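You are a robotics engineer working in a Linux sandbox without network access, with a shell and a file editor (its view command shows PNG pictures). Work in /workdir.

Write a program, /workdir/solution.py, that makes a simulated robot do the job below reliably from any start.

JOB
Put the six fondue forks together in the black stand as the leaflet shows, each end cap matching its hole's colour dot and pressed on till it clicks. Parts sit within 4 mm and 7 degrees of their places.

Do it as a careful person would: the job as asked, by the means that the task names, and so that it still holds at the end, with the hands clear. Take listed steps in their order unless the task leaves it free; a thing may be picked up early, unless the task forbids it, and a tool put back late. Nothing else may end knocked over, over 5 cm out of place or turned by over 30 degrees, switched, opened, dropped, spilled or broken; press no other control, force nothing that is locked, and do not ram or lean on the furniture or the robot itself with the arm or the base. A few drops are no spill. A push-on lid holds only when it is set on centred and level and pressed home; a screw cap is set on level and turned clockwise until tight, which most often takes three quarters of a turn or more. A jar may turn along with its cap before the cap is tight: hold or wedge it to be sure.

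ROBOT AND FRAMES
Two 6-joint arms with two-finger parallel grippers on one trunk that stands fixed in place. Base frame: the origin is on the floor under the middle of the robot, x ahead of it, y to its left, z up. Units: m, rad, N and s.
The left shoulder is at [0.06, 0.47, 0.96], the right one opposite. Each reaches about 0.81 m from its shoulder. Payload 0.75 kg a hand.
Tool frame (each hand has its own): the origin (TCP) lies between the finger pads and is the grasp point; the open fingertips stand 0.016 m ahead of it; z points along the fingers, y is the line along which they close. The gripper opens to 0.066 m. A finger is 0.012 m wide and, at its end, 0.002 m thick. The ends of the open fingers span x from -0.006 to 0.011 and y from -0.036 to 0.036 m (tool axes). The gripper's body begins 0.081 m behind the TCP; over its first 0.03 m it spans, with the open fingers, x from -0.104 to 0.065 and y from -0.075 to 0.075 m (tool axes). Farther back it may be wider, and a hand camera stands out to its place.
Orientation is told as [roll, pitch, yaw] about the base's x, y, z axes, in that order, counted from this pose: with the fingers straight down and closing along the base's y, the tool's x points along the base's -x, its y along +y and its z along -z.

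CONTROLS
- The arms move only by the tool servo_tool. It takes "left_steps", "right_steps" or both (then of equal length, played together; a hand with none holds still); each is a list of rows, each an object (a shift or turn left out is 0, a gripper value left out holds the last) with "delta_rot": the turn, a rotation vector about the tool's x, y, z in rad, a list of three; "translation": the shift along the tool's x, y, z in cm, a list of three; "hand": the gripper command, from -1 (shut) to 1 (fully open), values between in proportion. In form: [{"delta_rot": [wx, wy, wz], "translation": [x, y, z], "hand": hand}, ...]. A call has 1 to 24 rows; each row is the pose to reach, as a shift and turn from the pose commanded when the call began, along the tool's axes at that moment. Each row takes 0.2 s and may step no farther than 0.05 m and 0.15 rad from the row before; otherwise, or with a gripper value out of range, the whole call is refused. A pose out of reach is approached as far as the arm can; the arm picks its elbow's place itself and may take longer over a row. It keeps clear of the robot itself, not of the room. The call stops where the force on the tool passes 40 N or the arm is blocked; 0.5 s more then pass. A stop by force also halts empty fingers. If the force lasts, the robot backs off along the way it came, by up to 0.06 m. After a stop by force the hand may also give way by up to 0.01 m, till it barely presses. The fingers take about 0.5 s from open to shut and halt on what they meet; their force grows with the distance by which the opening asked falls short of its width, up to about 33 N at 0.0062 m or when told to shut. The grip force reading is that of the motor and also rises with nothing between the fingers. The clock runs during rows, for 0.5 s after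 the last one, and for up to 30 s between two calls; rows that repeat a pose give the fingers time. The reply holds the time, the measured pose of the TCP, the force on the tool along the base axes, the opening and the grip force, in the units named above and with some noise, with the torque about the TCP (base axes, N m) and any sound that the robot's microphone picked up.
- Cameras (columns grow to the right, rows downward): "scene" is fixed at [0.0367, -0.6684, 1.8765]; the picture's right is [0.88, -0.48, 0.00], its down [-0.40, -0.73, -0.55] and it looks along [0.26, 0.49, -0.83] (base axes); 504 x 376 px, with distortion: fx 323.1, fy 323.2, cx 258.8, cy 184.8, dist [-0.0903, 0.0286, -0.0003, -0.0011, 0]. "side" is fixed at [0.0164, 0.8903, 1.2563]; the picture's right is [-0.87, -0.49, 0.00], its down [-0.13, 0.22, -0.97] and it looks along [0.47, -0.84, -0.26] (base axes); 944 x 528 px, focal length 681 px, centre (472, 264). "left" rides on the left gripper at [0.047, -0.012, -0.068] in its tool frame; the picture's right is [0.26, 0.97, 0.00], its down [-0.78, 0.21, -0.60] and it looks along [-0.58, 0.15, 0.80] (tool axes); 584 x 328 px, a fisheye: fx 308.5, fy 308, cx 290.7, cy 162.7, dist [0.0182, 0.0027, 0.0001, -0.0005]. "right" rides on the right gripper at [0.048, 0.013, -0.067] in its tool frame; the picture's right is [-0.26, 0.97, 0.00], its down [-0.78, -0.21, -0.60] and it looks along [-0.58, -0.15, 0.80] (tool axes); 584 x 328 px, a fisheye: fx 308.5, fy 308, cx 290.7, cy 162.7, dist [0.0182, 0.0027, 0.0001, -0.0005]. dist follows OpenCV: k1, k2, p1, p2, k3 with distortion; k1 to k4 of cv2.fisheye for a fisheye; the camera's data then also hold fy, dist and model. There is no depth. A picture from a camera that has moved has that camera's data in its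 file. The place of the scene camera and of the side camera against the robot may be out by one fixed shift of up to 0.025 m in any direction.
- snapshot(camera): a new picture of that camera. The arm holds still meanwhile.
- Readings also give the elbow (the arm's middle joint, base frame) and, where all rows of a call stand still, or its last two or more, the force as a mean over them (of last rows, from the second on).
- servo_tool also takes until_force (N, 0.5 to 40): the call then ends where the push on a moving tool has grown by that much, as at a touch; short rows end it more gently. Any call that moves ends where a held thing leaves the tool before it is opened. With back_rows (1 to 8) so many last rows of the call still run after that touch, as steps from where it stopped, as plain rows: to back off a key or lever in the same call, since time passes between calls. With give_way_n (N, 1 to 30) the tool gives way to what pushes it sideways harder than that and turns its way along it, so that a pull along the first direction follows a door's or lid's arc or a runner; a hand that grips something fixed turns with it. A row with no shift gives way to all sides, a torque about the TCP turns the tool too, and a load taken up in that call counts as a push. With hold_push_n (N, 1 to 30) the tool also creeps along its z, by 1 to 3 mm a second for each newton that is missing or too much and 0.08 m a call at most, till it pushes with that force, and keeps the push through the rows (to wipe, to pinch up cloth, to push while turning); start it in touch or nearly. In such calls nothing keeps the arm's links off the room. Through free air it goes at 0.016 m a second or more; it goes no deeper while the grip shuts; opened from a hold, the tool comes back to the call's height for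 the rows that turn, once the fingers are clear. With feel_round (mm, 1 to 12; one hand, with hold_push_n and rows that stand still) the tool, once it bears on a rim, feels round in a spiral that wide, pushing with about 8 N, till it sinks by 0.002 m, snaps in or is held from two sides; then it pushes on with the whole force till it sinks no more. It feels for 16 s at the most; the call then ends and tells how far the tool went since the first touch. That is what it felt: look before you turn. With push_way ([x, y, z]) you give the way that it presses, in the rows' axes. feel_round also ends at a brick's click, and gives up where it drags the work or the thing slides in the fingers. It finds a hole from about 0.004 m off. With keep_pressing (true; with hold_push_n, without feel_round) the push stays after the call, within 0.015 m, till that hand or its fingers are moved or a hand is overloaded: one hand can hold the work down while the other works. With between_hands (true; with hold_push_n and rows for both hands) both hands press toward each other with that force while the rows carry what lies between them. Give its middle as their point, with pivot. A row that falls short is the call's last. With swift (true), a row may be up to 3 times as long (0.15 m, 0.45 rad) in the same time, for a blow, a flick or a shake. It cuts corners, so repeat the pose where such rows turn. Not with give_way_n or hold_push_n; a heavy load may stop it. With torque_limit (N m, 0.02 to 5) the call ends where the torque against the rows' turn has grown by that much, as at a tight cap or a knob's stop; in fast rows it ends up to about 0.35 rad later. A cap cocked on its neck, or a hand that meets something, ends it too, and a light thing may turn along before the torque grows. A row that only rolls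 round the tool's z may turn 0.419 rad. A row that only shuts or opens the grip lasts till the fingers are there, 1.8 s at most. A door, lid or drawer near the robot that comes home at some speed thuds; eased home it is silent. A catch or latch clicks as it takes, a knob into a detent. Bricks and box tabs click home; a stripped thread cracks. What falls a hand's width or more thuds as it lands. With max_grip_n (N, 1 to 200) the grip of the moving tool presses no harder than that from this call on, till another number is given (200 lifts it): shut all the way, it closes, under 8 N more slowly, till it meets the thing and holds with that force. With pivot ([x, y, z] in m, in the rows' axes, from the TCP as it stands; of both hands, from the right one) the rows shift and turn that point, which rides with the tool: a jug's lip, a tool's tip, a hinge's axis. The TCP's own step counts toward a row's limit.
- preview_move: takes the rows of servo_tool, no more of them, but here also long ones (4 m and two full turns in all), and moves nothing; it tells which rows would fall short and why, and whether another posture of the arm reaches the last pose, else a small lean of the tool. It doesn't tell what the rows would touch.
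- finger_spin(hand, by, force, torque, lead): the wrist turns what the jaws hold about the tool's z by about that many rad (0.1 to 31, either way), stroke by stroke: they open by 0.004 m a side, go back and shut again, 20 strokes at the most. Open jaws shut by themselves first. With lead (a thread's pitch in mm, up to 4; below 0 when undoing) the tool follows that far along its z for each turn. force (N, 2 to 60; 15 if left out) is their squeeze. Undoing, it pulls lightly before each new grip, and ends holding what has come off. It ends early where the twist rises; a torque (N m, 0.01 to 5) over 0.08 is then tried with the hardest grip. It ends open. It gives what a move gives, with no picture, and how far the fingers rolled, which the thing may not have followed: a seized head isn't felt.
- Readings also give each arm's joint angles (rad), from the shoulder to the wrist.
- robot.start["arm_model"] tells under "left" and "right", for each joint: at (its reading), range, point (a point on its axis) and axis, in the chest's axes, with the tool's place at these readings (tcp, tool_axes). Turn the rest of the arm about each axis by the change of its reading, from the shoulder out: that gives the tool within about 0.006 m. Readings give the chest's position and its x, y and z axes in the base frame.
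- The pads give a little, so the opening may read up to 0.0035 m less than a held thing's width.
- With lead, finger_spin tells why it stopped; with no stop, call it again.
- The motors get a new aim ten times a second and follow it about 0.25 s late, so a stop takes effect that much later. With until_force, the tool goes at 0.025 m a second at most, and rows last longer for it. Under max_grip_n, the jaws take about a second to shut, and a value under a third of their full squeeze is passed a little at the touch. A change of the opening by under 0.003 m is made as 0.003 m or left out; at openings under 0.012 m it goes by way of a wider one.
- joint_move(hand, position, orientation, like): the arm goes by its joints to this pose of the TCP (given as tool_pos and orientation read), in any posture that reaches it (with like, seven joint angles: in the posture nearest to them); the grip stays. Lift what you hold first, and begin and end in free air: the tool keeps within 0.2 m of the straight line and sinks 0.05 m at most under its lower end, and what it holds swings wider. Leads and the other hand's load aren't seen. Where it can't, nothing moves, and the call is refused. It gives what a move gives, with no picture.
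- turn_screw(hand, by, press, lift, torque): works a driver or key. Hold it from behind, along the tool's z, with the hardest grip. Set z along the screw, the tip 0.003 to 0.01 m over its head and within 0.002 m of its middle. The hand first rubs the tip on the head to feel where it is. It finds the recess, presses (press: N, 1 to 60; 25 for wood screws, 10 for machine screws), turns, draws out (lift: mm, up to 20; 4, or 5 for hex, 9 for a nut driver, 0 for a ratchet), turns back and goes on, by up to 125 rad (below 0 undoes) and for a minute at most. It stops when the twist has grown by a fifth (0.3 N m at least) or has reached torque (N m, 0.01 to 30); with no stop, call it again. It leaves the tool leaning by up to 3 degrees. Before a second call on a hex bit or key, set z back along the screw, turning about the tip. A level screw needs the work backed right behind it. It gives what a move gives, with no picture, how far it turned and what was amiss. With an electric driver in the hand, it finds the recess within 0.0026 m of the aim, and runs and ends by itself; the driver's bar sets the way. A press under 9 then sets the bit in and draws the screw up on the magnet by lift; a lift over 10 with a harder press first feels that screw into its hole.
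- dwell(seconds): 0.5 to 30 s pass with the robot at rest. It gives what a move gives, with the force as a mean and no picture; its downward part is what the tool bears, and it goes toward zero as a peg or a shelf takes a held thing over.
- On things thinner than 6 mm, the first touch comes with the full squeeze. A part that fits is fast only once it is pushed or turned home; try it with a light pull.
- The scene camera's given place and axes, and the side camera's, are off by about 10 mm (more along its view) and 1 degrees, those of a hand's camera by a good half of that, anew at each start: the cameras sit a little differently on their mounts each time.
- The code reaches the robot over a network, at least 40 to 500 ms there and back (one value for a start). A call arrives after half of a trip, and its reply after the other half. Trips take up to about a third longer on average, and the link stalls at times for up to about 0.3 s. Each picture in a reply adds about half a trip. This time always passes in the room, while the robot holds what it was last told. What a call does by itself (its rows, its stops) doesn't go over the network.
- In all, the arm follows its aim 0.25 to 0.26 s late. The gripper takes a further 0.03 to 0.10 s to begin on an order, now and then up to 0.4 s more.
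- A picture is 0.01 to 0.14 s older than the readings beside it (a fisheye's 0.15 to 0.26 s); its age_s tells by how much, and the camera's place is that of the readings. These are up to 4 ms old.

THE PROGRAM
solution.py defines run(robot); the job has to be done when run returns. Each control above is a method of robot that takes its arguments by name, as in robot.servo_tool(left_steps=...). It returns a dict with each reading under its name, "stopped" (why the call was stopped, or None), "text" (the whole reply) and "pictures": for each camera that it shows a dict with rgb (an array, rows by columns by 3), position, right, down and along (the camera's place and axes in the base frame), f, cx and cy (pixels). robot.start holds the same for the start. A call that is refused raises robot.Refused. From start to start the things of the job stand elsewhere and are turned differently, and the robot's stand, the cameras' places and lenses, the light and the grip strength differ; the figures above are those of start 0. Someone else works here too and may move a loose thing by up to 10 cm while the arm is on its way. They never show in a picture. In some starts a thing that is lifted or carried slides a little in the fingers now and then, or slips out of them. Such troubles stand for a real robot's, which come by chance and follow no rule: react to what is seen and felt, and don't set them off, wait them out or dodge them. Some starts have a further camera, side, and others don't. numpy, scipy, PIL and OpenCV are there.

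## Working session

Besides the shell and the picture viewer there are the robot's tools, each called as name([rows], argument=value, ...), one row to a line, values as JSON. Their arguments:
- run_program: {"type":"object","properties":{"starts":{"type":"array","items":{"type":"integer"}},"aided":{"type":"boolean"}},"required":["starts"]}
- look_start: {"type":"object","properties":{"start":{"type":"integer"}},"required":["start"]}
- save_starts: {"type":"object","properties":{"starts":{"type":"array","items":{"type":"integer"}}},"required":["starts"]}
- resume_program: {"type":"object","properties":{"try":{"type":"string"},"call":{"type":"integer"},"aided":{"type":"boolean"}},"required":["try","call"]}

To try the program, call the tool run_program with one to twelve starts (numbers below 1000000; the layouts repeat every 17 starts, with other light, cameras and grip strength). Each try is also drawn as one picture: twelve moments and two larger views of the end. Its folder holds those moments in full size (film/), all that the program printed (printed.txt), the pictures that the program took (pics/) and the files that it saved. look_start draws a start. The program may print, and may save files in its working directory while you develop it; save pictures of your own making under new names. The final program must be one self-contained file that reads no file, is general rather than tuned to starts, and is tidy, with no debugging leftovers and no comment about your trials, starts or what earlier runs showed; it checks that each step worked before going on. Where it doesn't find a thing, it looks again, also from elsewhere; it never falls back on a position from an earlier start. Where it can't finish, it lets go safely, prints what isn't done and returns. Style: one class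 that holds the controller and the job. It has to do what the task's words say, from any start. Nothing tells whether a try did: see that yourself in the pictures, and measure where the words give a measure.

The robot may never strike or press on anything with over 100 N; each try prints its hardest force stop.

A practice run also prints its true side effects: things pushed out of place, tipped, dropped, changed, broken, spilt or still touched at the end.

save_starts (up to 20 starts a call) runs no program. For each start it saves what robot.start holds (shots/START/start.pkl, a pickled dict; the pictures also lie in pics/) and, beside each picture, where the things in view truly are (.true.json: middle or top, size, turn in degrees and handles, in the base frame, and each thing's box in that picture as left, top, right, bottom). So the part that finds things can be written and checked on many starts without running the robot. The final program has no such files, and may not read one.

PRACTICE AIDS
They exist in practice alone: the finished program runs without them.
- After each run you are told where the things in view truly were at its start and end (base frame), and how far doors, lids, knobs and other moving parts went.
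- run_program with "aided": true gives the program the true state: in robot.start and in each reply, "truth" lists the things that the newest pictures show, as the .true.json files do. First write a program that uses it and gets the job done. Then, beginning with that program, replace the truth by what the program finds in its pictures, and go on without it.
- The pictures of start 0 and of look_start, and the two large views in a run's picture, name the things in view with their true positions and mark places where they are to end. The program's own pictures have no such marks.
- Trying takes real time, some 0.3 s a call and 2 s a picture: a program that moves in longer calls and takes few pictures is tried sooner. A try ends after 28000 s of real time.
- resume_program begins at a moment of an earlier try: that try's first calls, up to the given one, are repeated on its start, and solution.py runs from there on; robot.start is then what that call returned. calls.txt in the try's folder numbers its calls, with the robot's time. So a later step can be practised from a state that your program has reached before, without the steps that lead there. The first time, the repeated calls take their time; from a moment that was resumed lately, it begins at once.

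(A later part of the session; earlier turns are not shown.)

```bash
cd /workdir && cat src/d_motion.py src/e_looking.py
```

```text
# ---------------------------------------------------------------- the job

class ForkJob:
    """Controls both arms and assembles the forks. A step that fails raises RuntimeError."""

    def __init__(self, robot):
        self.robot = robot
        self.reading = robot.start
        self.rng = np.random.default_rng(0)
        self.serial = 0
        self.arms = {hand: self.new_arm(hand) for hand in HANDS}
        self.unexplored = self.new_thing("unexplored", UNEXPLORED, frame())
        self.things = [self.new_thing("kitchen", KITCHEN, frame()), self.unexplored]
        self.stand = self.board = self.rack = self.dots = None
        self.move = self.lost_at = None
        self.clicked, self.unrest = False, 0
        self.forks = [[] for _ in STAND_HOLES]

    def new_name(self, kind):
        self.serial += 1
        return f"{kind} {self.serial}"

    def new_thing(self, kind, form, pose):
        return Record(name=self.new_name(kind), kind=kind, shape=form, pose=pose)

    def add(self, kind, form, pose):
        self.things.append(self.new_thing(kind, form, pose))
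        return self.things[-1]

    def new_arm(self, hand):
        """offset: true less read joint angles; aim: the commanded joint angles;
        lead: how far the aim must be ahead to move each joint backward and forward."""
        picture = self.robot.start["pictures"][hand]
        axes = Rotation.from_matrix(np.c_[picture["right"], picture["down"], picture["along"]])
        pose = self.read_pose(hand)
        return Record(name=hand, offset=np.zeros(6), aim=joints_for(hand, pose), synced=False,
                      lead=np.outer((-1, 1), JOINT_FRICTION), held=None, in_hand=None, lens=None,
                      mount=inv(pose) @ frame(picture["position"], axes.as_rotvec()))

    # ------------------------------------------------------------ readings

    def read_pose(self, hand):
        turn = Rotation.from_euler("xyz", self.reading[hand + "_orientation"])
        return frame(self.reading[hand + "_tool_pos"], turn.as_rotvec()) @ FINGERS_DOWN

    def joints(self, hand):
        return joints_for(hand, self.read_pose(hand)) + self.arms[hand].offset

    def tool(self, hand):
        return tool_pose(hand, self.joints(hand))

    def opening(self, hand):
        return self.reading[hand + "_gripper_width"]

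    def take_reply(self, reply):
        self.reading = reply
        self.clicked |= any(sound in str(reply.get("heard")) for sound in ("snap", "click"))
        for hand, arm in self.arms.items():
            if arm.held:
                arm.held.pose = self.tool(hand) @ arm.in_hand
        if reply["stopped"]:
            for hand, arm in self.arms.items():
                arm.synced = False
            raise RuntimeError(f"a move was stopped: {reply['stopped']}")

    # ------------------------------------------------------------ commands

    def aim_for(self, hand, joints, way):
        """The command that brings the soft joints to these angles, each moving in its way."""
        arm = self.arms[hand]
        lead = arm.lead.mean(0) + way * (arm.lead[1] - arm.lead[0]) / 2
        return joints - arm.offset + sag(hand, joints) + lead

    def jump(self, hand, aim):
        """A short absolute move; it is finer than rows and makes the commanded pose known."""
        arm, pose = self.arms[hand], tool_pose(hand, aim)
        turn = Rotation.from_matrix((pose @ FINGERS_DOWN)[:3, :3])
        like = np.insert(aim * READING_SIGN[hand], 2, 0)
        try:
            reply = self.robot.joint_move(hand=hand, position=place(pose).tolist(), like=like.tolist(),
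                                          orientation=turn.as_euler("xyz").tolist())
        except self.robot.Refused:
            return self.steer(hand, [aim], 0.01)
        arm.aim, arm.synced = aim, True
        self.take_reply(reply)

    def steer(self, hand, aims, pace, rest=0):
        """Rows through the aims, at most a pace (m) apart."""
        arm, path = self.arms[hand], []
        for start, end in zip([arm.aim] + list(aims), aims):
            poses = tool_pose(hand, np.linspace(start, end, 9))
            steps = np.array([twist(step) for step in inv(poses[:-1]) @ poses[1:]])
            longest = max(norm(steps[:, :3], axis=1).max(), 0.33 * norm(steps[:, 3:], axis=1).max())
            path += list(np.linspace(start, end, int(8 * longest / pace) + 2)[1:])
        path += path[-1:] * rest
        for first in range(0, len(path), 24):
            some = np.array(path[first:first + 24])
            steps = map(twist, inv(tool_pose(hand, arm.aim)) @ tool_pose(hand, some))
            rows = [{"translation": (100 * step[:3]).tolist(), "delta_rot": step[3:].tolist()}
                    for step in steps]
            self.reading = self.robot.servo_tool(**{hand + "_steps": rows})
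            arm.aim = joints_for(hand, self.read_pose(hand)) if self.reading["stopped"] else some[-1]
            self.take_reply(self.reading)

    def follow(self, hand, path, pace, rest=0):
        """Moves along true joint angles, with friction and sag allowed for."""
        if not self.arms[hand].synced:
            self.jump(hand, self.aim_for(hand, self.joints(hand), 0))
        aims = []
        for start, end in zip([self.joints(hand)] + list(path), path):
            way = np.tanh((end - start) / (0.02 * abs(end - start).max() + 1e-4))
            aims += [self.aim_for(hand, start + share * (end - start), way) for share in (0.25, 1)]
        self.steer(hand, aims, pace, rest)

    def glide(self, hand, goal, pace):
        """Moves the tool along a straight line."""
        start = self.tool(hand)
        step = twist(inv(start) @ goal)
        shares = np.linspace(0, 1, int(norm(step[:3]) / 0.02) + 2)[1:, None]
        path = joints_for(hand, start @ frame(shares * step[:3], shares * step[3:]))
        self.follow(hand, path, pace, rest=1)

    def settle(self, hand, goal, point, tolerance):
        """Trims the joints till a point of the tool is within tolerance of its place at the goal.
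        Height counts less than sideways offset."""
        arm, weight = self.arms[hand], np.array([1, 1, 0.4, 0.04, 0.04, 0.01])
        for _ in range(7):
            joints = self.joints(hand)
            tool = tool_pose(hand, joints)
            miss = weight * np.r_[carry(goal, point) - carry(tool, point), twist(goal @ inv(tool))[3:]]
            if norm(miss) < tolerance:
                break
            axes = [pose[:3, :3] @ axis for pose, (axis, _) in zip(links(hand, joints), CHAIN)]
            rates = np.c_[levers(hand, joints, carry(tool, point)), axes] * weight
            step = np.linalg.solve(rates @ rates.T + 0.015 ** 2 * np.eye(6), rates @ miss)
            way = np.sign(step) * (abs(step) * norm(rates, axis=1) > tolerance / 3)
            self.jump(hand, self.aim_for(hand, joints + step * abs(way), way))
            short = np.clip(joints + step - self.joints(hand), -0.006, 0.006)
            arm.lead += 0.6 * short * np.array([way < 0, way > 0])

    def set_opening(self, hand, width):
        rows = [{"hand": 2 * width / FULL_OPENING - 1}] * 4
        self.take_reply(self.robot.servo_tool(**{hand + "_steps": rows}))

    # ------------------------------------------------------------ room to move

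    def hand_things(self, hand, tool):
        """Both fingers and the gripper's body for a pose of the tool."""
        half = self.opening(hand) / 2
        fingers = [tool @ frame(side * half * Y) @ np.diag([1, side, 1, 1]) for side in (1, -1)]
        return [self.new_thing("finger", FINGER, pose) for pose in fingers] + [
            self.new_thing("gripper", GRIPPER, tool)]

    def balls(self, hand, joints, opening, loaded=True):
        """Centres and radii of the balls that cover an arm and what it holds."""
        arm, poses = self.arms[hand], links(hand, joints)
        finger = FINGER_BALLS + np.r_[opening / 2 * Y, 0]
        balls = np.r_[finger, finger * (1, -1, 1, 1), GRIPPER_BALLS]
        if arm.held and loaded:
            load = [(0, 0, z, radius) for _, _, middle, radius, _, half, _ in arm.held.shape.prisms
                    for z in np.arange(middle - half, middle + half, 8 * MM) + min(half, 4 * MM)]
            load = np.array(load)
            balls = np.r_[balls, np.c_[carry(arm.in_hand, load[:, :3]), load[:, 3]]]
        centres = [carry(poses[-1], balls[:, :3]), carry(poses[2], FOREARM_BALLS[:, :3])]
        return np.concatenate(centres, -2), np.r_[balls[:, 3], FOREARM_BALLS[:, 3]]

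    def room(self, hand, joints, opening, ignore=(), other_at=(), loaded=True):
        """For rows of joint angles: the least distance of the arm from everything else,
        the other arm included at the given joint angles."""
        centres, radii = self.balls(hand, joints, opening, loaded)
        least = np.full(len(joints), 0.1)
        for thing in self.things:
            if thing not in ignore and thing is not self.arms[hand].held:
                least = np.minimum(least, (distance_to(thing, centres) - radii).min(1))
        for other_joints in other_at:
            others = self.balls(OTHER[hand], other_joints, self.opening(OTHER[hand]))
            for centre, radius in list(zip(*others))[::2]:
                gap = norm(centres - centre, axis=2) - radii - radius
                least = np.minimum(least, gap.min(1) - 0.015)
        return least

    def joint_margin(self, hand, joints):
        """How far (rad) the joints keep from their limits and from a stretched arm or wrist."""
        read = joints - self.arms[hand].offset
        return np.minimum(read - JOINT_LOW, JOINT_HIGH - read).min(-1)

    def route(self, hand, goal, attempts=250):
        """Joint angles to pass on a clear way to the goal, or None. Chains of random steps
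        grow from both ends till two of them can be joined; the room asked for grows with
        the distance from the ends, and shrinks as attempts fail."""
        start, arm, rng = self.joints(hand), self.arms[hand], self.rng
        ends = place(tool_pose(hand, np.array([start, goal])))

        def room(joints):
            return self.room(hand, joints, self.opening(hand), other_at=[self.joints(OTHER[hand])])

        def clear(a, b, care=1.0):
            path = np.linspace(a, b, int(abs(b - a).max() / 0.025) + 3)
            apart = norm(place(tool_pose(hand, path))[:, None] - ends, axis=2)
            wanted = np.minimum((slacks + 0.25 * care ** 2 * apart).min(1), 0.02 * care)
            return (room(path[::5]) > wanted[::5]).all() and (room(path) > wanted).all()

        def aside(joints):
            spread, tool = rng.uniform(0.2, 1.6), tool_pose(hand, joints)
            shift = rng.normal(size=3) * 0.05 + (-0.02, 0, 0.06) - 0.04 * tool[:3, 2]
            moved = joints_for(hand, frame(spread * shift) @ tool)
            if rng.random() < 0.5:
                moved[3:] = joints[3:] + spread * rng.normal(size=3) * 0.1
            return np.clip(moved, JOINT_LOW + arm.offset + 0.05, JOINT_HIGH + arm.offset)

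        slacks = room(np.array([start, goal])) - 2 * MM
        if clear(start, goal):
            return [goal]
        chains = [[start]], [[goal]]
        for attempt in range(2 * attempts):
            own, others = chains[attempt % 2], chains[1 - attempt % 2]
            chain, care = own[rng.integers(len(own)) * (rng.random() < 0.6)], max(0.4, 1 - attempt / 300)
            via = aside(chain[-1])
            if clear(chain[-1], via, care):
                own.append(chain + [via])
                for partner in others[:1] + others[1:][-2:]:
                    if clear(via, partner[-1], care):
                        path = own[-1] + partner[::-1]
                        return (path[::-1] if attempt % 2 else path)[1:]
        return None

    def travel(self, hand, goal, path=None):
        """Moves through free air to true joint angles."""
        path = path or self.route(hand, goal)
        if path is None:
            raise RuntimeError(f"the {hand} arm finds no clear way")
        self.follow(hand, path, 0.025 if self.arms[hand].held else 0.04)
        if norm(place(self.tool(hand)) - place(tool_pose(hand, goal))) > 10 * MM:
            self.jump(hand, self.aim_for(hand, goal, 0))

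    def park(self, hand):
        goal = joints_for(hand, frame((0.27, SHOULDER[hand][1], 1.27), 145 * DEG * Y))
        if abs(self.joints(hand) - goal).max() > 0.1:
            self.travel(hand, goal)

    # ------------------------------------------------------------ looking

    def snap(self, hand):
        """A picture from a hand at rest, placed by the calibrated joint readings."""
        self.take_reply(self.robot.dwell(seconds=1.0))
        arm = self.arms[hand]
        view = read_view(self.new_name("view"), self.robot.snapshot(camera=hand)["pictures"][hand])
        view.hand, view.read = hand, self.joints(hand) - arm.offset
        if arm.lens is None:
            self.calibrate_mount(view)
        view.pose = self.tool(hand) @ arm.mount
        view.own_hand = self.hand_things(hand, inv(arm.mount))
        view.other_hand = self.hand_things(OTHER[hand], self.tool(OTHER[hand]))
        self.mask_fingers(view)
        if self.opening(hand) > 0.06:
            arm.lens = Record(focal=view.focal, bend=view.bend, centre=view.centre, pose=arm.mount,
                              free=cv2.erode(view.free, np.ones((25, 25), np.uint8), borderValue=0))
        return view

    def calibrate_mount(self, view):
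        """Finds where the camera sits on its hand from the fingers in its picture."""
        arm, fingers = self.arms[view.hand], self.hand_things(view.hand, frame())[:2]
        tries = []
        for _ in range(3):
            view.pose = arm.mount
            for shift, turn in ((5, 0.6), (1.5, 0.3)):
                search([view], fingers, [freedom([view], view.pose, shift, turn)], [], self.rng, 5000)
            fit([view], fingers, [freedom([view], view.pose, 3, 0.4)], [])
            tries.append((agreement([view], fingers, []), view.pose))
        arm.mount = max(tries, key=lambda pair: pair[0])[1]

    @staticmethod
    def mask_fingers(view):
        """Marks the pixels that the hand's own fingers cover."""
        pixels = np.dstack(np.meshgrid(*(np.arange(0, size, 4) for size in view.size))) + 1.5
        plane = (pixels.reshape(-1, 2) - view.centre) / view.focal
        angle = norm(plane, axis=1, keepdims=True)
        rays = np.c_[unit(plane) * np.sin(angle), np.cos(angle)]
        covered = hidden(view.own_hand, ZERO, 0.2 * rays)
        covered = cv2.dilate(covered.reshape(pixels.shape[:2]).astype(np.uint8), np.ones((2, 2), np.uint8))
        view.free = 1 - cv2.resize(covered, tuple(view.size), interpolation=cv2.INTER_NEAREST)
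        view.fields.clear()

    def look(self, hand, targets, distances, prefer, other_at=(), ignore=()):
        """Moves a hand to the most preferred pose that shows all targets, and takes a picture.
        prefer rates rows of joint angles and camera places."""
        arm, rng, count = self.arms[hand], self.rng, 12000
        targets, other_at = np.atleast_2d(targets), [self.joints(OTHER[hand]), *other_at]
        if self.opening(hand) < 0.06:
            self.set_opening(hand, FULL_OPENING)
        yaw, tilt, roll = rng.uniform((-100, -5, -60), (100, 100, 60), (count, 3)).T * DEG
        tools = turned(Z, yaw) @ turned(Y, np.pi / 2 + tilt) @ turned(Z, roll)
        rays = unit(rng.uniform((-0.35, -0.45, 1), (0.35, 0.25, 1), (count, 3)))
        aimed = carry(arm.mount, rays * rng.uniform(*distances, (count, 1)))
        tools = frame(targets.mean(0)) @ tools @ frame(-aimed)
        joints = joints_for(hand, tools)
        shown = sample(arm.lens.free, project(arm.lens, carry(inv(tools), targets))).all(1)
        usable = shown & (self.joint_margin(hand, joints) > 0.08)
        joints, eyes = joints[usable], place(tools[usable] @ arm.mount)
        order = np.argsort(-prefer(joints, eyes))
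        blockers = [thing for thing in self.things if thing not in ignore]
        blockers += self.hand_things(OTHER[hand], self.tool(OTHER[hand]))
        failures = 0
        for some in np.array_split(order, len(order) // 100 + 1):
            for index in some[self.room(hand, joints[some], FULL_OPENING, other_at=other_at) > 0.02]:
                if failures < 6 and not hidden(blockers, eyes[index], targets).any():
                    path = self.route(hand, joints[index], 25)
                    if path:
                        self.travel(hand, joints[index], path)
                        return self.snap(hand)
                    failures += 1
        return None

    # ------------------------------------------------------------ calibration

    def register(self, view, shift, turn, steps=(0,)):
        """Measures a view's pose against the stand; gives whether the stand shows clearly.
        The row of holes repeats, so the pose may be tried some steps along it as well."""
        guess, tries = view.pose, []
        for step in steps:
            view.pose = frame(step * PITCH * MM * self.stand.pose[:3, 0]) @ guess
            for share in (1, 0.25):
                search([view], self.landmarks(), [freedom([view], view.pose, share * shift, share * turn)],
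                       self.things, self.rng)
            self.refine(view)
            tries.append((view.quality, view.pose))
        view.pose = max(tries, key=lambda pair: pair[0])[1]
        return self.refine(view)

    def landmarks(self):
        return [thing for thing in self.things if thing.kind in ("stand", "board", "rack", "handle")]

    def refine(self, view):
        spread = fit([view], self.landmarks(), [freedom([view], view.pose, 10, 2)], self.things)
        floor = np.diag(np.repeat([0.5 * MM, 0.06 * DEG], 3) ** 2)
        view.weight = np.linalg.cholesky(inv(spread + floor)).T
        view.to_stand = inv(view.pose) @ self.stand.pose
        view.quality = agreement([view], self.landmarks(), self.things, 200)
        return view.quality > 0.3

    def calibrate(self, views):
        """Fits the joint offsets of both arms and the stand's pose to registered views."""
        def stand_pose(values):
            return frame((*values[12:14], COUNTER_TOP), values[14] * Z)

        def cameras(values, hand):
            reads = np.array([view.read for view in views if view.hand == hand]).reshape(-1, 6)
            offset = values[:12].reshape(2, 6)[HANDS.index(hand)]
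            return tool_pose(hand, reads + offset) @ self.arms[hand].mount

        def misses(values):
            poses = inv(stand_pose(values)) @ np.concatenate([cameras(values, hand) for hand in HANDS])
            return np.concatenate([view.weight @ twist(view.to_stand @ pose) for view, pose in zip(views, poses)]
                                  + [values[:12] / (2.5 * DEG)])

        views = sorted(views, key=lambda view: view.hand)
        start = np.r_[self.arms["left"].offset, self.arms["right"].offset, twist(self.stand.pose)[[0, 1, 5]]]
        values = least_squares(misses, start, loss="soft_l1", f_scale=2, x_scale=0.01).x
        self.arms["left"].offset, self.arms["right"].offset = values[:12].reshape(2, 6)
        motion = stand_pose(values) @ inv(self.stand.pose)
        for thing in self.things[2:]:
            thing.pose = motion @ thing.pose
        for view in views:
            view.pose = self.stand.pose @ inv(view.to_stand)

    def find_stand(self, hand):
        """Looks over the counter from above till the stand shows; gives that view."""
        spots = [np.array([0.5, y, 1.02]) for y in (0.03, 0.18, -0.12, 0.33, -0.27)]
        if self.stand:
            spots.insert(0, carry(self.stand.pose, 0.12 * Z))
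        else:
            self.stand = self.add("stand", STAND, frame())
        for spot in spots:
            view = self.overlook(hand, spot, (0.3, 0.42))
            if view:
                known, guess, best = self.stand.pose, view.pose, None
                for self.stand.pose in dot_rows(view):
                    view.pose = guess
                    if self.register(view, 12, 2, (-1, 0, 1)) and (best is None or view.quality > best.quality):
                        best = Record(**vars(view))
                self.stand.pose = guess @ best.to_stand if best else known
                if best:
                    return best
        raise RuntimeError("the stand was not found")

    def stand_views(self, hand, views, count, distances):
        """Adds views of the stand from postures unlike the earlier ones, calibrating with each."""
        def unlike(joints, eyes):
            earlier = np.array([view.read for view in views if view.hand == hand])
            apart = norm((joints[:, None] - earlier) * (2, 2, 1.5, 1, 1, 0.7), axis=2).min(1)
            rays = unit(eyes - targets.mean(0)) @ self.stand.pose[:3, :3]
            return apart - 5 * np.maximum(0, 0.45 + rays[:, 1]) - 5 * np.maximum(0, 0.2 - rays[:, 2])

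        for _ in range(count):
            targets = carry(self.stand.pose, np.r_[STAND_DOTS[[0, 2, 3, 5]] + 2 * Z, [60 * Z]] * MM)
            view = self.look(hand, targets, distances, unlike)
            rough = sum(earlier.hand == hand for earlier in views) < 3
            if view and self.register(view, *((12, 2.5, (-1, 0, 1)) if rough else (5, 0.8))):
                views.append(view)
                self.calibrate(views)
```

```bash
cd /workdir && cat src/f_survey.py
```

```text
    # ------------------------------------------------------------ finding things

    def overlook(self, hand, spot, distances, toward=(-0.6, 0, 0.8)):
        """A view of the counter round a spot, as nearly as may be from the given side."""
        def steep(joints, eyes):
            return unit(eyes - spot) @ toward - 0.02 * abs(joints - self.joints(hand)).max(1)

        patch = spot + distances[0] * np.array([-0.2 * X, 0.2 * X, -0.25 * Y, 0.25 * Y])
        return self.look(hand, patch, distances, steep, ignore=self.things)

    def find_holder(self, views, name, form, kind, spots):
        """Finds a holder by the pattern of the parts on it, and adds them all."""
        step = 4 * MM
        grid = counter_grid(step, COUNTER_TOP + spots[0, 2] * MM)
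        score = sweep(views, PARTS[kind].shape, frame(grid), 1.5)
        tries = []
        for pose in lattice(score, step, spots, np.ones(len(spots)), 3):
            group = [self.new_thing(name, form, pose)]
            group += [self.new_thing(kind, PARTS[kind].shape, pose @ frame(spot * MM)) for spot in spots]
            search(views, group, [sliding(group, 4, 2)], self.things + group, self.rng, 500)
            fit(views, group, [sliding(group, 4, 2)], self.things + group)
            tries.append((agreement(views, group, self.things + group, 300), group))
        quality, group = max(tries, key=lambda pair: pair[0])
        if quality < 0.2:
            return None
        self.things += group
        return group[0]

    def find_leaflet(self, views):
        """Finds the leaning leaflet, which the arms must keep clear of."""
        grid = counter_grid(10 * MM)[:32].reshape(-1, 1, 3)
        poses = (frame(grid, np.outer(np.arange(-115, -60, 6) * DEG, Z)) @ turned(X, LEAFLET_LEAN)).reshape(-1, 4, 4)
        tries = []
        for index in np.argsort(-sweep(views, LEAFLET, poses, 3))[:8]:
            leaflet = self.new_thing("leaflet", LEAFLET, poses[index])
            search(views, [leaflet], [sliding([leaflet], 8, 4)], self.things, self.rng, 300)
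            tries.append((agreement(views, [leaflet], self.things, 100), leaflet))
        quality, leaflet = max(tries, key=lambda pair: pair[0])
        if quality < 0.25:
            return None
        self.things.append(leaflet)
        return leaflet

    def adjust(self, views):
        """Fits views and things to one another, then calibrates the arms on the result."""
        for view in views:
            if view.quality < 0.5:
                arm = self.arms[view.hand]
                view.pose = tool_pose(view.hand, view.read + arm.offset) @ arm.mount
                self.register(view, 10, 2, (-1, 0, 1))
        views = [view for view in views if view.quality > 0.4]
        groups = [[holder] + self.loose(kind) for holder, kind in ((self.board, "handle"), (self.rack, "stem"))]
        freedoms = [freedom([view], view.pose, 4, 0.6) for view in views]
        freedoms += [sliding(group, 4, 1) for group in groups]
        fit(views, [self.stand] + sum(groups, []), freedoms, self.things)
        self.calibrate([view for view in views if self.refine(view)])

    def survey(self):
        """Calibrates both arms and finds the stand, the holders with their parts and the leaflet."""
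        views, wide, leaflet = [], [], None
        for hand in HANDS:
            self.park(hand)
            self.snap(hand)
        for hand in HANDS:
            views.append(self.find_stand(hand))
            self.calibrate(views)
            self.stand_views(hand, views, 3, (0.28, 0.42))
            self.park(hand)
        for x, ys in ((0.4, (0.3, 0.08)), (0.46, (0.38, 0.18)), (0.35, (0.22, 0))):
            for hand in HANDS:
                side = np.sign(SHOULDER[hand][1])
                spots = [np.array([x, side * y, 0.97]) for y in ys]
                wide += filter(None, [self.overlook(hand, spot, (0.33, 0.42)) for spot in spots])
                self.park(hand)
            for view in wide:
                guess = view.pose
                if not self.register(view, 4, 0.6):
                    view.pose = guess
            self.board = self.board or self.find_holder(views + wide, "board", BOARD, "handle", BOARD_SPOTS)
            self.rack = self.rack or self.find_holder(views + wide, "rack", RACK, "stem", RACK_HOLES)
            leaflet = leaflet or self.find_leaflet(views[::2] + wide)
            if self.board and self.rack and leaflet:
                break
        if not (self.board and self.rack):
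            raise RuntimeError("the stems and handles were not found")
        self.unexplored.shape = CAP_LEVEL
        views += [view for view in wide if self.register(view, 3, 0.5)]
        self.adjust(views)
        for hand in HANDS:
            self.stand_views(hand, views, 3, (0.2, 0.3))
            self.park(hand)
        self.adjust(views)
        dots = [tint(views, carry(self.stand.pose, ring(dot - Y, 3, Y).outline[:, :3]), self.things)
                for dot in STAND_FRONT_DOTS]
        if any(dot is None for dot in dots):
            raise RuntimeError("the colour dots were not seen")
        self.dots = np.array(dots)
        return views

    # ------------------------------------------------------------ finding loose parts

    def loose(self, kind):
        placed = sum(self.forks, [])
        return [thing for thing in self.things if thing.kind == kind and thing not in placed]

    def open_holes(self, kind):
        """The holes whose fork takes a part of this kind next."""
        return [hole for hole, fork in enumerate(self.forks) if len(fork) == list(PARTS).index(kind)]

    def missing(self, kind):
        return len(self.open_holes(kind)) - len(self.loose(kind))

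    def ground(self, points):
        """The points moved onto the top beneath them, and their room from the things there."""
        points = points * (1, 1, 0) + COUNTER_TOP * Z
        for holder in (self.board, self.stand):
            _, _, middle, _, _, half, _ = holder.shape.prisms[0]
            points[distance_to(holder, points + 5 * MM * Z) < 0, 2] = COUNTER_TOP + middle + half
        others = [thing for thing in self.things if thing not in (self.board, self.unexplored)]
        return points, np.min([distance_to(thing, points + 20 * MM * Z) for thing in others], 0)

    @staticmethod
    def resting(part, shift):
        """The freedom of a part at rest."""
        if is_lying(part):
            return freedom([part], frame(middle_of(part)), (shift, shift, 1.5), (2, 2, 8))
        return sliding([part], shift)

    def detect(self, view, kind, centre, reach):
        """Poses within reach of a centre at which a view may show a part at rest."""
        form, ways = PARTS[kind].shape, stances(kind)
        grid, room = self.ground(counter_grid(5 * MM))
        near = (norm(grid - centre, axis=2) < reach) & (room > 2 * MM)
        near &= (sample(view.free, project(view, grid)) > 0) & (norm(grid - place(view.pose), axis=2) < 0.5)
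        score, poses = np.zeros(near.shape), []
        for way in ways if near.any() else ():
            score[near] = np.maximum(score[near], sweep([view], form, frame(grid[near]) @ way, 2))
        around = np.array(list(product(range(-6, 7, 2), range(-6, 7, 2), [0]))) * MM
        for top in peaks(score, 12, 5):
            if near[top]:
                close = frame(self.ground(grid[top] + around)[0])[:, None] @ ways
                scores = sweep([view], form, close, 1)
                poses += [close[scores[:, way].argmax(), way] for way in {0, *np.argsort(-scores.max(0))[:3]}]
        return poses

    def identify(self, views, kind, poses):
        """The parts that the views bear out among likely poses, the clearest first."""
        spec, kept = PARTS[kind], []
        parts = [self.new_thing(kind, spec.shape, pose) for pose in poses]
        for part in parts:
            free = self.resting(part, 2)
            search(views, [part], [free], self.things, self.rng, 200)
            fit(views, [part], [free], self.things)
            part.quality = agreement(views, [part], self.things + [part], 0.5 * len(spec.shape.outline))
            part.quality -= 0.03 * is_lying(part)
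        axis = np.outer(spec.middle + np.linspace(-0.8, 0.8, 21) * (spec.middle - spec.end), Z)
        for part in sorted(parts, key=lambda part: -part.quality):
            others = kept + [thing for thing in self.things if thing.kind == kind]
            if part.quality > 0.38 and all(distance_to(other, carry(part.pose, axis)).min() > 3 * MM
                                           for other in others):
                kept.append(part)
        return kept

    def hole_for(self, views, cap):
        """The hole whose dot has a cap's colour, or None."""
        others = [thing for thing in self.things if thing is not cap]
        colour = tint(views, carry(cap.pose, corners(8 * Z, (6, 6, 6)) * MM), others)
        if colour is None:
            return None
        unlike = norm(self.dots - colour, axis=1)
        return int(unlike.argmin()) if unlike.min() < 0.3 else None

    def is_wanted(self, views, part):
        """Whether a part is one of those missing; a cap is marked with its hole."""
        if part.kind == "cap":
            part.hole = self.hole_for(views, part)
            return part.hole in set(self.open_holes("cap")) - {cap.hole for cap in self.loose("cap")}
        return self.missing(part.kind) > 0

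    def inspect(self, spot, distances, worth=None):
        """A registered view of a spot by the hand that can take it; worth rates the places
        that it should show as well."""
        for hand in sorted(HANDS, key=lambda hand: norm(spot - SHOULDER[hand])):
            def rate(joints, eyes):
                value = -abs(unit(eyes - spot)[:, 2] - 0.75)
                if worth:
                    lens = self.arms[hand].lens
                    local = carry(inv(tool_pose(hand, joints)), np.array(worth))
                    value += (sample(lens.free, project(lens, local)) * (norm(local, axis=2) < 0.36)).mean(1) * 2
                return value

            self.park(OTHER[hand])
            view = self.look(hand, spot, distances, rate)
            if view:
                guess = view.pose
                if not self.register(view, 3, 0.5):
                    view.pose = guess
                return view
        return None

    def confirm(self, part):
        """Takes a close look at a doubtful part; gives the part as it is found there, or None."""
        middle = middle_of(part)
        view = self.inspect(middle + 9 * MM * Z, (0.13, 0.22) if part.kind == "cap" else (0.18, 0.28))
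        if view:
            poses = [part.pose] + self.detect(view, part.kind, middle, 25 * MM)
            for found in self.identify([view], part.kind, poses):
                if found.quality > 0.48 and self.is_wanted([view], found):
                    return found
        return None

    def find_parts(self, kind):
        """Looks, each time where least has been seen, till no part of this kind is missing."""
        centre = self.lost_at if self.lost_at is not None else carry(self.stand.pose, -0.14 * Y)
        cells, room = (grid.reshape(-1, *grid.shape[2:]) for grid in self.ground(counter_grid(15 * MM)))
        cells += 12 * MM * Z
        unseen = np.exp(-(norm((cells - centre)[:, :2], axis=1) / 0.22) ** 2) * (room > 10 * MM)
        seats = {hole: self.seat(kind, hole) for hole in self.open_holes(kind)}
        places = list(seats.values()) + [self.rack.pose @ frame(hole * MM) for hole in RACK_HOLES if kind == "stem"]
        views, doubted = [], []
        for turn in range(14):
            spot = centre + 20 * MM * Z if turn == 0 else cells[unseen.argmax()]
            worth = cells[self.rng.choice(len(cells), 120, p=unseen / unseen.sum())]
            view = self.inspect(spot, (0.2, 0.32), list(worth))
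            unseen[norm(cells - spot, axis=1) < 0.04] *= 0.2
            if not view:
                continue
            views.append(view)
            shown = (sample(view.free, project(view, cells)[None])[0] > 0) & ~hidden(self.things, place(view.pose), cells)
            unseen[shown & (norm(cells - place(view.pose), axis=1) < 0.4)] *= 0.08
            for part in self.identify(views, kind, places + self.detect(view, kind, centre * (1, 1, 0) + COUNTER_TOP * Z, 0.42)):
                if not self.is_wanted(views, part):
                    continue
                if part.quality < 0.58 or is_lying(part):
                    if sum(norm(middle_of(part) - earlier) < 10 * MM for earlier in doubted) > 1:
                        continue
                    doubted.append(middle_of(part))
                    part = self.confirm(part)
                if part:
                    self.keep(part, seats)
            if not self.missing(kind):
                self.lost_at = None
                return
        raise RuntimeError(f"a {kind} was not found")

    def keep(self, part, seats):
        """Adds a found part to the known things, and to its fork if it sits in one."""
        self.things.append(part)
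        for hole, seat in seats.items():
            if norm(place(part.pose) - place(seat)) < 6 * MM and getattr(part, "hole", hole) == hole:
                self.forks[hole].append(part)

    def lose(self, part):
        """Forgets a part that is not where it was thought to be."""
        self.things.remove(part)
        self.lost_at = middle_of(part)
```

```bash
cd /workdir && cat src/g_work.py
```

```text
    # ------------------------------------------------------------ planning

    def seat(self, kind, hole):
        """Where a part of this kind ends in a hole's fork."""
        if kind == "stem":
            return self.stand.pose @ frame(STAND_HOLES[hole] * MM)
        return self.forks[hole][0].pose @ frame(PARTS[kind].seat * Z)

    def ease(self, hand, tools, opening, rise, part):
        """For a table of tool poses at a part: above zero if the hand can come, rise and leave,
        and the higher the more room and reach it has to spare. After a trouble, chance has a say."""
        spare = np.ones(tools.shape[:2])
        for back, up in ((0, 0), (0, rise), (STAND_OFF, 0), (STAND_OFF / 2, 0), (0, rise / 2), (0, rise / 5)):
            good = spare > 0
            joints = joints_for(hand, frame(up * Z) @ tools[good] @ frame(-back * Z))
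            value = self.joint_margin(hand, joints) / 0.2
            room = self.room(hand, joints[value > 0], opening, [part], loaded=False)
            value[value > 0] = np.minimum(value[value > 0], (room - MM) / (7 * MM))
            spare[good] = np.minimum(spare[good], value)
        neighbours = (np.roll(spare, 1, 1).clip(0) + np.roll(spare, -1, 1).clip(0)) / 2
        chance = self.rng.uniform(1 - self.unrest, 1, spare.shape)
        return np.where(spare > 0, 0.9 * spare + 0.1 * neighbours, 0) * chance

    def eases(self, kind, pose, rise, part=None):
        """For each hand, the ease of every grasp of a part at a pose; the fingertips count less."""
        tools, opening = pose @ grasps(kind), PARTS[kind].width + FINGER_PLAY
        worth = np.where(np.arange(len(tools)) < len(tools) - len(TILTS), 1, 0.25)[:, None]
        return {hand: worth * self.ease(hand, tools, opening, rise, part) for hand in HANDS}

    @staticmethod
    def moves(part, goal, taking, putting):
        """For each hand that can, its easiest way to bring a part to a goal (a hole or a pose)."""
        for hand in HANDS:
            first, second, poses = taking[hand], putting[hand], grasps(part.kind)
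            both = np.minimum(first.max(1), second.max(1))
            both += 0.05 * both * (first.mean(1) + second.mean(1))
            row = both.argmax()
            if both[row] > 0:
                yield Record(ease=both[row], hand=hand, part=part, origin=part.pose, goal=goal,
                             take=poses[row, first[row].argmax()], put=poses[row, second[row].argmax()])

    def detours(self, parts, hole, taking, putting):
        """First moves of two, for a hole to which no hand brings a part with ease. A stem comes
        from another hole; a handle or cap is stood on the board, to be taken anew."""
        kind, lift = parts[0].kind, PARTS[parts[0].kind].lift
        if kind == "stem":
            for fork in self.forks:
                if fork and not hasattr(fork[0], "relayed"):
                    yield from self.moves(fork[0], hole, self.eases(kind, fork[0].pose, lift, fork[0]), putting)
            return
        stops, room = self.ground(carry(self.board.pose, np.r_[BOARD_SPOTS, BOARD_SPOTS * (1, -0.7, 1)] * MM))
        for stop in frame(stops[room > 19 * MM]):
            there = self.eases(kind, stop, lift)
            onward = max((move.ease for move in self.moves(parts[0], hole, there, putting)), default=0)
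            for part in parts if onward else ():
                for move in self.moves(part, stop, taking[part.name], there):
                    move.ease = 0.7 * min(move.ease, onward) + 0.001 * onward
                    yield move

    def plan(self, kind):
        """The next move for a kind of part; the hole that is hardest to reach comes first."""
        spec, loose = PARTS[kind], self.loose(kind)
        low = any(middle_of(part)[2] < COUNTER_TOP + 35 * MM for part in loose)
        self.unexplored.shape = KITCHEN if low else CAP_LEVEL
        taking = {part.name: self.eases(kind, part.pose, spec.lift, part) for part in loose}
        putting = {hole: self.eases(kind, self.seat(kind, hole), spec.depth + HOVER, *self.forks[hole][-1:])
                   for hole in self.open_holes(kind)}
        for hole in sorted(putting, key=lambda hole: sum(ease.sum() for ease in putting[hole].values())):
            parts = [part for part in loose if getattr(part, "hole", hole) == hole]
            moves = [move for part in parts for move in self.moves(part, hole, taking[part.name], putting[hole])]
            if all(move.ease < 0.15 for move in moves):
                moves += self.detours(parts, hole, taking, putting[hole])
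            if moves:
                return max(moves, key=lambda move: move.ease)
        raise RuntimeError(f"no {kind} can be brought to its place")

    # ------------------------------------------------------------ taking a part

    def spot(self, hand, part, shift):
        """Corrects a resting part's pose by a close view. Gives its pose as the hand's
        readings place it, or None if it is not there."""
        view = self.snap(hand)
        before, near = view.pose, [thing for thing in self.landmarks() if thing is not part]
        freedoms = [freedom([view], view.pose, 1.5, 0.2), self.resting(part, shift)]
        search([view], near, freedoms[:1], self.things, self.rng, 500)
        search([view], [part], freedoms[1:], self.things, self.rng, 500)
        fit([view], near + [part], freedoms, self.things)
        part.quality = agreement([view], [part], self.things)
        if part.quality < 0.35 or part.kind == "cap" and self.hole_for([view], part) not in (part.hole, None):
            return None
        return before @ inv(view.pose) @ part.pose

    def approach(self, hand, part, grasp, shift=3):
        """Brings the open hand before a part; gives the part's pose as spot does."""
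        self.park(OTHER[hand])
        self.set_opening(hand, PARTS[part.kind].width + FINGER_PLAY)
        stand_off = part.pose @ grasp @ frame(-STAND_OFF * Z)
        self.travel(hand, joints_for(hand, stand_off))
        self.settle(hand, stand_off, PAD, 2.5 * MM)
        pose = self.spot(hand, part, shift)
        if pose is None:
            self.lose(part)
            raise RuntimeError(f"a {part.kind} is not where it was")
        return pose

    def holds(self, hand):
        return self.opening(hand) > max(0.3 * MM, PARTS[self.arms[hand].held.kind].width - 5 * MM)

    def take(self, move):
        """Grips a part and lifts it clear."""
        hand, part, arm = move.hand, move.part, self.arms[move.hand]
        tool = self.approach(hand, part, move.take) @ move.take
        self.glide(hand, tool, 10 * MM)
        self.settle(hand, tool, PAD, 0.8 * MM)
        self.jump(hand, self.aim_for(hand, self.joints(hand), 0))
        self.set_opening(hand, 0)
        for fork in self.forks:
            if part in fork:
                fork.remove(part)
                part.relayed = True
        arm.held, arm.in_hand, self.move = part, inv(move.take), move
        if self.holds(hand):
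            self.glide(hand, frame(PARTS[part.kind].lift * Z) @ self.tool(hand), 8 * MM)

    def release(self, hand):
        """Eases off, lets go and draws the fingers back."""
        arm, part = self.arms[hand], self.arms[hand].held
        self.steer(hand, [self.aim_for(hand, self.joints(hand), 0)], 6 * MM, rest=1)
        arm.held = self.move = None
        self.set_opening(hand, PARTS[part.kind].width + FINGER_PLAY)
        self.glide(hand, self.tool(hand) @ frame(-STAND_OFF * Z), 10 * MM)

    def set_down(self, hand, pose, grasp):
        """Rests the held part at a pose."""
        part, tool = self.arms[hand].held, self.over_seat(hand, pose @ grasp, pose, 0)
        above = frame(PARTS[part.kind].lift * Z) @ tool
        self.travel(hand, joints_for(hand, above))
        self.settle(hand, above, PAD, MM)
        self.glide(hand, frame(-2 * MM * Z) @ tool, 4 * MM)
        self.release(hand)
        part.pose = pose

    # ------------------------------------------------------------ fitting a part

    def over_seat(self, hand, tool, seat, height):
        """The tool pose nearest to the given one with the held part in line above its seat."""
        part = tool @ self.arms[hand].in_hand
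        return about(place(part), swing(part[:3, 2], seat[:3, 2]), carry(seat, height * Z) - place(part)) @ tool

    def watch(self, hand, hole):
        """Two views of the held part and its place from the other hand: well apart, and not
        along the row, where the forks would hide one another."""
        part = self.arms[hand].held
        kind, seat = PARTS[part.kind], self.seat(part.kind, hole)
        mouth = carry(seat, (kind.depth + kind.end) * Z)
        targets = np.array([mouth - 15 * MM * Z * (part.kind != "stem") + 2 * MM * Z,
                            carry(part.pose, kind.end * Z), carry(part.pose, kind.middle / 2 * Z)])
        path = [joints_for(hand, self.over_seat(hand, self.tool(hand), seat, share * kind.depth))
                for share in (0, 0.5)]
        eyes, views = [carry(self.tool(hand), -0.1 * Z)], []

        def across(joints, candidates):
            rays = unit(candidates - mouth)
            level = unit(rays * (1, 1, 0))
            apart = abs(np.cross(level, unit((eyes[-1] - mouth) * (1, 1, 0)))[:, 2])
            lined_up = np.maximum(0, 0.45 - abs(level @ self.stand.pose[:3, 1]))
            chance = 0.3 * self.unrest * self.rng.normal(size=len(rays))
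            return apart - 5 * lined_up - 2 * norm(candidates - mouth, axis=1) - abs(rays[:, 2] - 0.35) + chance

        for _ in range(2):
            view = self.look(OTHER[hand], targets, (0.15, 0.36), across, path, [part] + self.forks[hole])
            if view:
                views.append(view)
                eyes.append(place(view.pose))
        if not views:
            raise RuntimeError("the other hand cannot see the place")
        return views

    def measure(self, hand, hole, views):
        """Measures the held part against its place in the other hand's views and a view of its own."""
        arm, part, own = self.arms[hand], self.arms[hand].held, self.snap(hand)
        fork, group = self.forks[hole], [self.stand] + sum(self.forks, [])
        grip = self.tool(hand) @ frame(PAD)
        for member in fork:
            member.pose = self.seat(member.kind, hole)
        cameras = [freedom([view], view.pose, 1.5, 0.2) for view in views]
        for view, camera in zip(views, cameras):
            search([view], group, [camera], self.things, self.rng, 500)
        freedoms = [freedom([part], grip, (3, 0.7, 3), (1, 3, 1)), freedom([part, own], grip, 2, 0.3)]
        search(views + [own], [part], freedoms, self.things, self.rng, 3000)
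        if fork:
            freedoms.append(freedom(fork, fork[0].pose, (0.5, 0.5, 0.2), (0.15, 0.15, 0)))
            search(views, fork, freedoms[-1:], self.things, self.rng, 500)
        fit(views + [own], group + [part], freedoms + cameras, self.things)
        arm.in_hand = inv(self.tool(hand)) @ part.pose
        part.quality = agreement(views + [own], [part], self.things)
        return own

    def offset_from(self, hand, seat):
        """The held part's leading end, told from where it is when seated."""
        part = self.arms[hand].held
        end = PARTS[part.kind].end * Z
        return carry(inv(seat) @ part.pose, end) - end

    def lower(self, hand, seat, height, pace):
        """Lowers the held part along its seat's axis; gives the height at which it ends."""
        self.glide(hand, self.over_seat(hand, self.tool(hand), seat, height), pace)
        return self.offset_from(hand, seat)[2]

    def enter(self, hand, hole):
        """Brings the held part's end right over its place and lowers it; gives whether it went on."""
        arm, kind = self.arms[hand], PARTS[self.arms[hand].held.kind]
        seat = self.seat(arm.held.kind, hole)
        goal = self.over_seat(hand, self.tool(hand), seat, kind.depth + 4 * MM)
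        self.glide(hand, goal, 5 * MM)
        self.settle(hand, goal, carry(arm.in_hand, kind.end * Z), kind.play)
        if self.lower(hand, seat, kind.depth - 10 * MM, 3 * MM) < kind.depth - kind.bite:
            return True
        self.lower(hand, seat, kind.depth + HOVER, 5 * MM)
        return False

    def press(self, hand, point, target, forces):
        """Pushes a point of the tool down on a target, harder step by step, till something clicks
        or slides. The joints are aimed so that the push stays upright."""
        joints, start, aside = self.joints(hand), carry(self.tool(hand), point), ZERO
        give = levers(hand, joints, start) / JOINT_STIFFNESS[:, None]
        rest = self.aim_for(hand, joints, np.tanh(give @ -Z / 2e-4))
        for force in forces:
            where = carry(self.tool(hand), point)
            if self.clicked or where[2] < start[2] - 4 * MM:
                break
            aside = aside + 400 * (target - where) * (1, 1, 0)
            self.steer(hand, [rest + give @ (aside - force * Z)], 6 * MM, rest=2)

    def put(self, move):
        """Fits the held part into or onto its place."""
        hand, part, hole, kind = move.hand, move.part, move.goal, PARTS[move.part.kind]
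        above = frame((kind.depth + HOVER) * Z) @ self.seat(part.kind, hole) @ move.put
        self.travel(hand, joints_for(hand, above))
        self.clicked = False
        for _ in range(5):
            self.measure(hand, hole, self.watch(hand, hole))
            if self.enter(hand, hole):
                break
            self.unrest = 0.6
        else:
            self.set_down(hand, move.origin, move.take)
            raise RuntimeError(f"a {part.kind} does not go onto its place")
        seat = self.seat(part.kind, hole)
        if part.kind == "cap":
            forces = np.linspace(5, 0.72 * self.reading[hand + "_gripper_force"], 5)
            self.press(hand, place(self.arms[hand].in_hand), place(seat), forces)
            part.home = self.clicked
        else:
            self.lower(hand, seat, 25 * MM, 8 * MM)
            self.lower(hand, seat, -4 * MM, 4 * MM)
        self.release(hand)
        part.pose = seat
        if self.spot(hand, part, 1) is None:
            self.lose(part)
            raise RuntimeError(f"a {part.kind} did not stay in its place")
        part.pose, self.unrest = seat, 0
        self.forks[hole].append(part)

    def push_home(self, cap):
        """Presses a cap that sits on its fork home with the flat underside of the shut fingers."""
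        top = frame(16 * MM * Z)
        tilts = turned(Y, np.pi / 2 + UNDERSIDE_SLOPE + np.array([0, 7, 14]) * DEG)[:, None]
        poses = top @ turned(Z, np.arange(0, 360, 6) * DEG) @ tilts @ frame(-UNDERSIDE)
        eases = np.array([self.ease(hand, cap.pose @ poses, 0, 2 * HOVER, cap) for hand in HANDS])
        eases *= np.array([1, 0.3, 0.1])[:, None]
        side, row, column = np.unravel_index(eases.argmax(), eases.shape)
        if not eases.any():
            raise RuntimeError("no hand can press a cap home")
        hand, self.clicked = HANDS[side], False
        pose = self.approach(hand, cap, frame(-HOVER * Z) @ poses[row, column], 0.5)
        tool = pose @ poses[row, column]
        self.glide(hand, frame(HOVER * Z) @ tool @ frame(-STAND_OFF * Z), 10 * MM)
        self.set_opening(hand, 0)
        self.glide(hand, frame(HOVER * Z) @ tool, 10 * MM)
        self.settle(hand, frame(7 * MM * Z) @ tool, UNDERSIDE, MM)
        self.glide(hand, frame(-4 * MM * Z) @ tool, 3 * MM)
        self.press(hand, UNDERSIDE, place(pose), np.arange(6, 33, 4))
        self.steer(hand, [self.aim_for(hand, self.joints(hand), 0)], 6 * MM)
        self.glide(hand, frame(2 * HOVER * Z) @ tool, 8 * MM)
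        cap.home = self.clicked
        if not cap.home:
            raise RuntimeError("a cap does not click")

    # ------------------------------------------------------------ the whole job

    def unclicked(self):
        return [fork[2] for fork in self.forks if len(fork) == 3 and not getattr(fork[2], "home", False)]

    def work_on(self, kind):
        """Does the next piece of work on one kind of part."""
        move = self.move
        if move and not self.holds(move.hand):
            self.release(move.hand)
            self.lose(move.part)
            raise RuntimeError(f"a {kind} is not in the hand")
        if move and np.ndim(move.goal):
            self.set_down(move.hand, move.goal, move.put)
        elif move:
            self.put(move)
        elif self.unclicked():
            self.push_home(self.unclicked()[0])
        elif self.missing(kind):
            self.find_parts(kind)
        else:
            self.take(self.plan(kind))

    def assemble(self, kind):
        """Fits all parts of one kind, taking the work up again after a trouble."""
        troubles = 0
        while self.open_holes(kind) or self.unclicked():
            try:
                self.work_on(kind)
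            except RuntimeError as trouble:
                troubles, self.unrest = troubles + 1, 0.6
                if troubles > 8:
                    raise
                print(f"Trying again: {trouble}.")

    def clear_hands(self):
        """Puts back what is still held and draws both arms away."""
        try:
            if self.move and self.holds(self.move.hand):
                self.set_down(self.move.hand, self.move.origin, self.move.take)
            for hand in HANDS:
                self.park(hand)
        except RuntimeError as trouble:
            print(f"The hands are not clear: {trouble}.")

    def run(self):
        try:
            self.survey()
            for kind in PARTS:
                self.assemble(kind)
            print("All six forks are together and every cap has clicked.")
        except RuntimeError as trouble:
            print(f"Not finished: {trouble}.")
            for number, fork in enumerate(self.forks, 1):
                lacking = list(PARTS)[len(fork):] or ["click"] * (fork[2] in self.unclicked())
                if lacking:
                    print(f"Fork {number} lacks its {', '.join(lacking)}.")
        self.clear_hands()


def run(robot):
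    ForkJob(robot).run()
```

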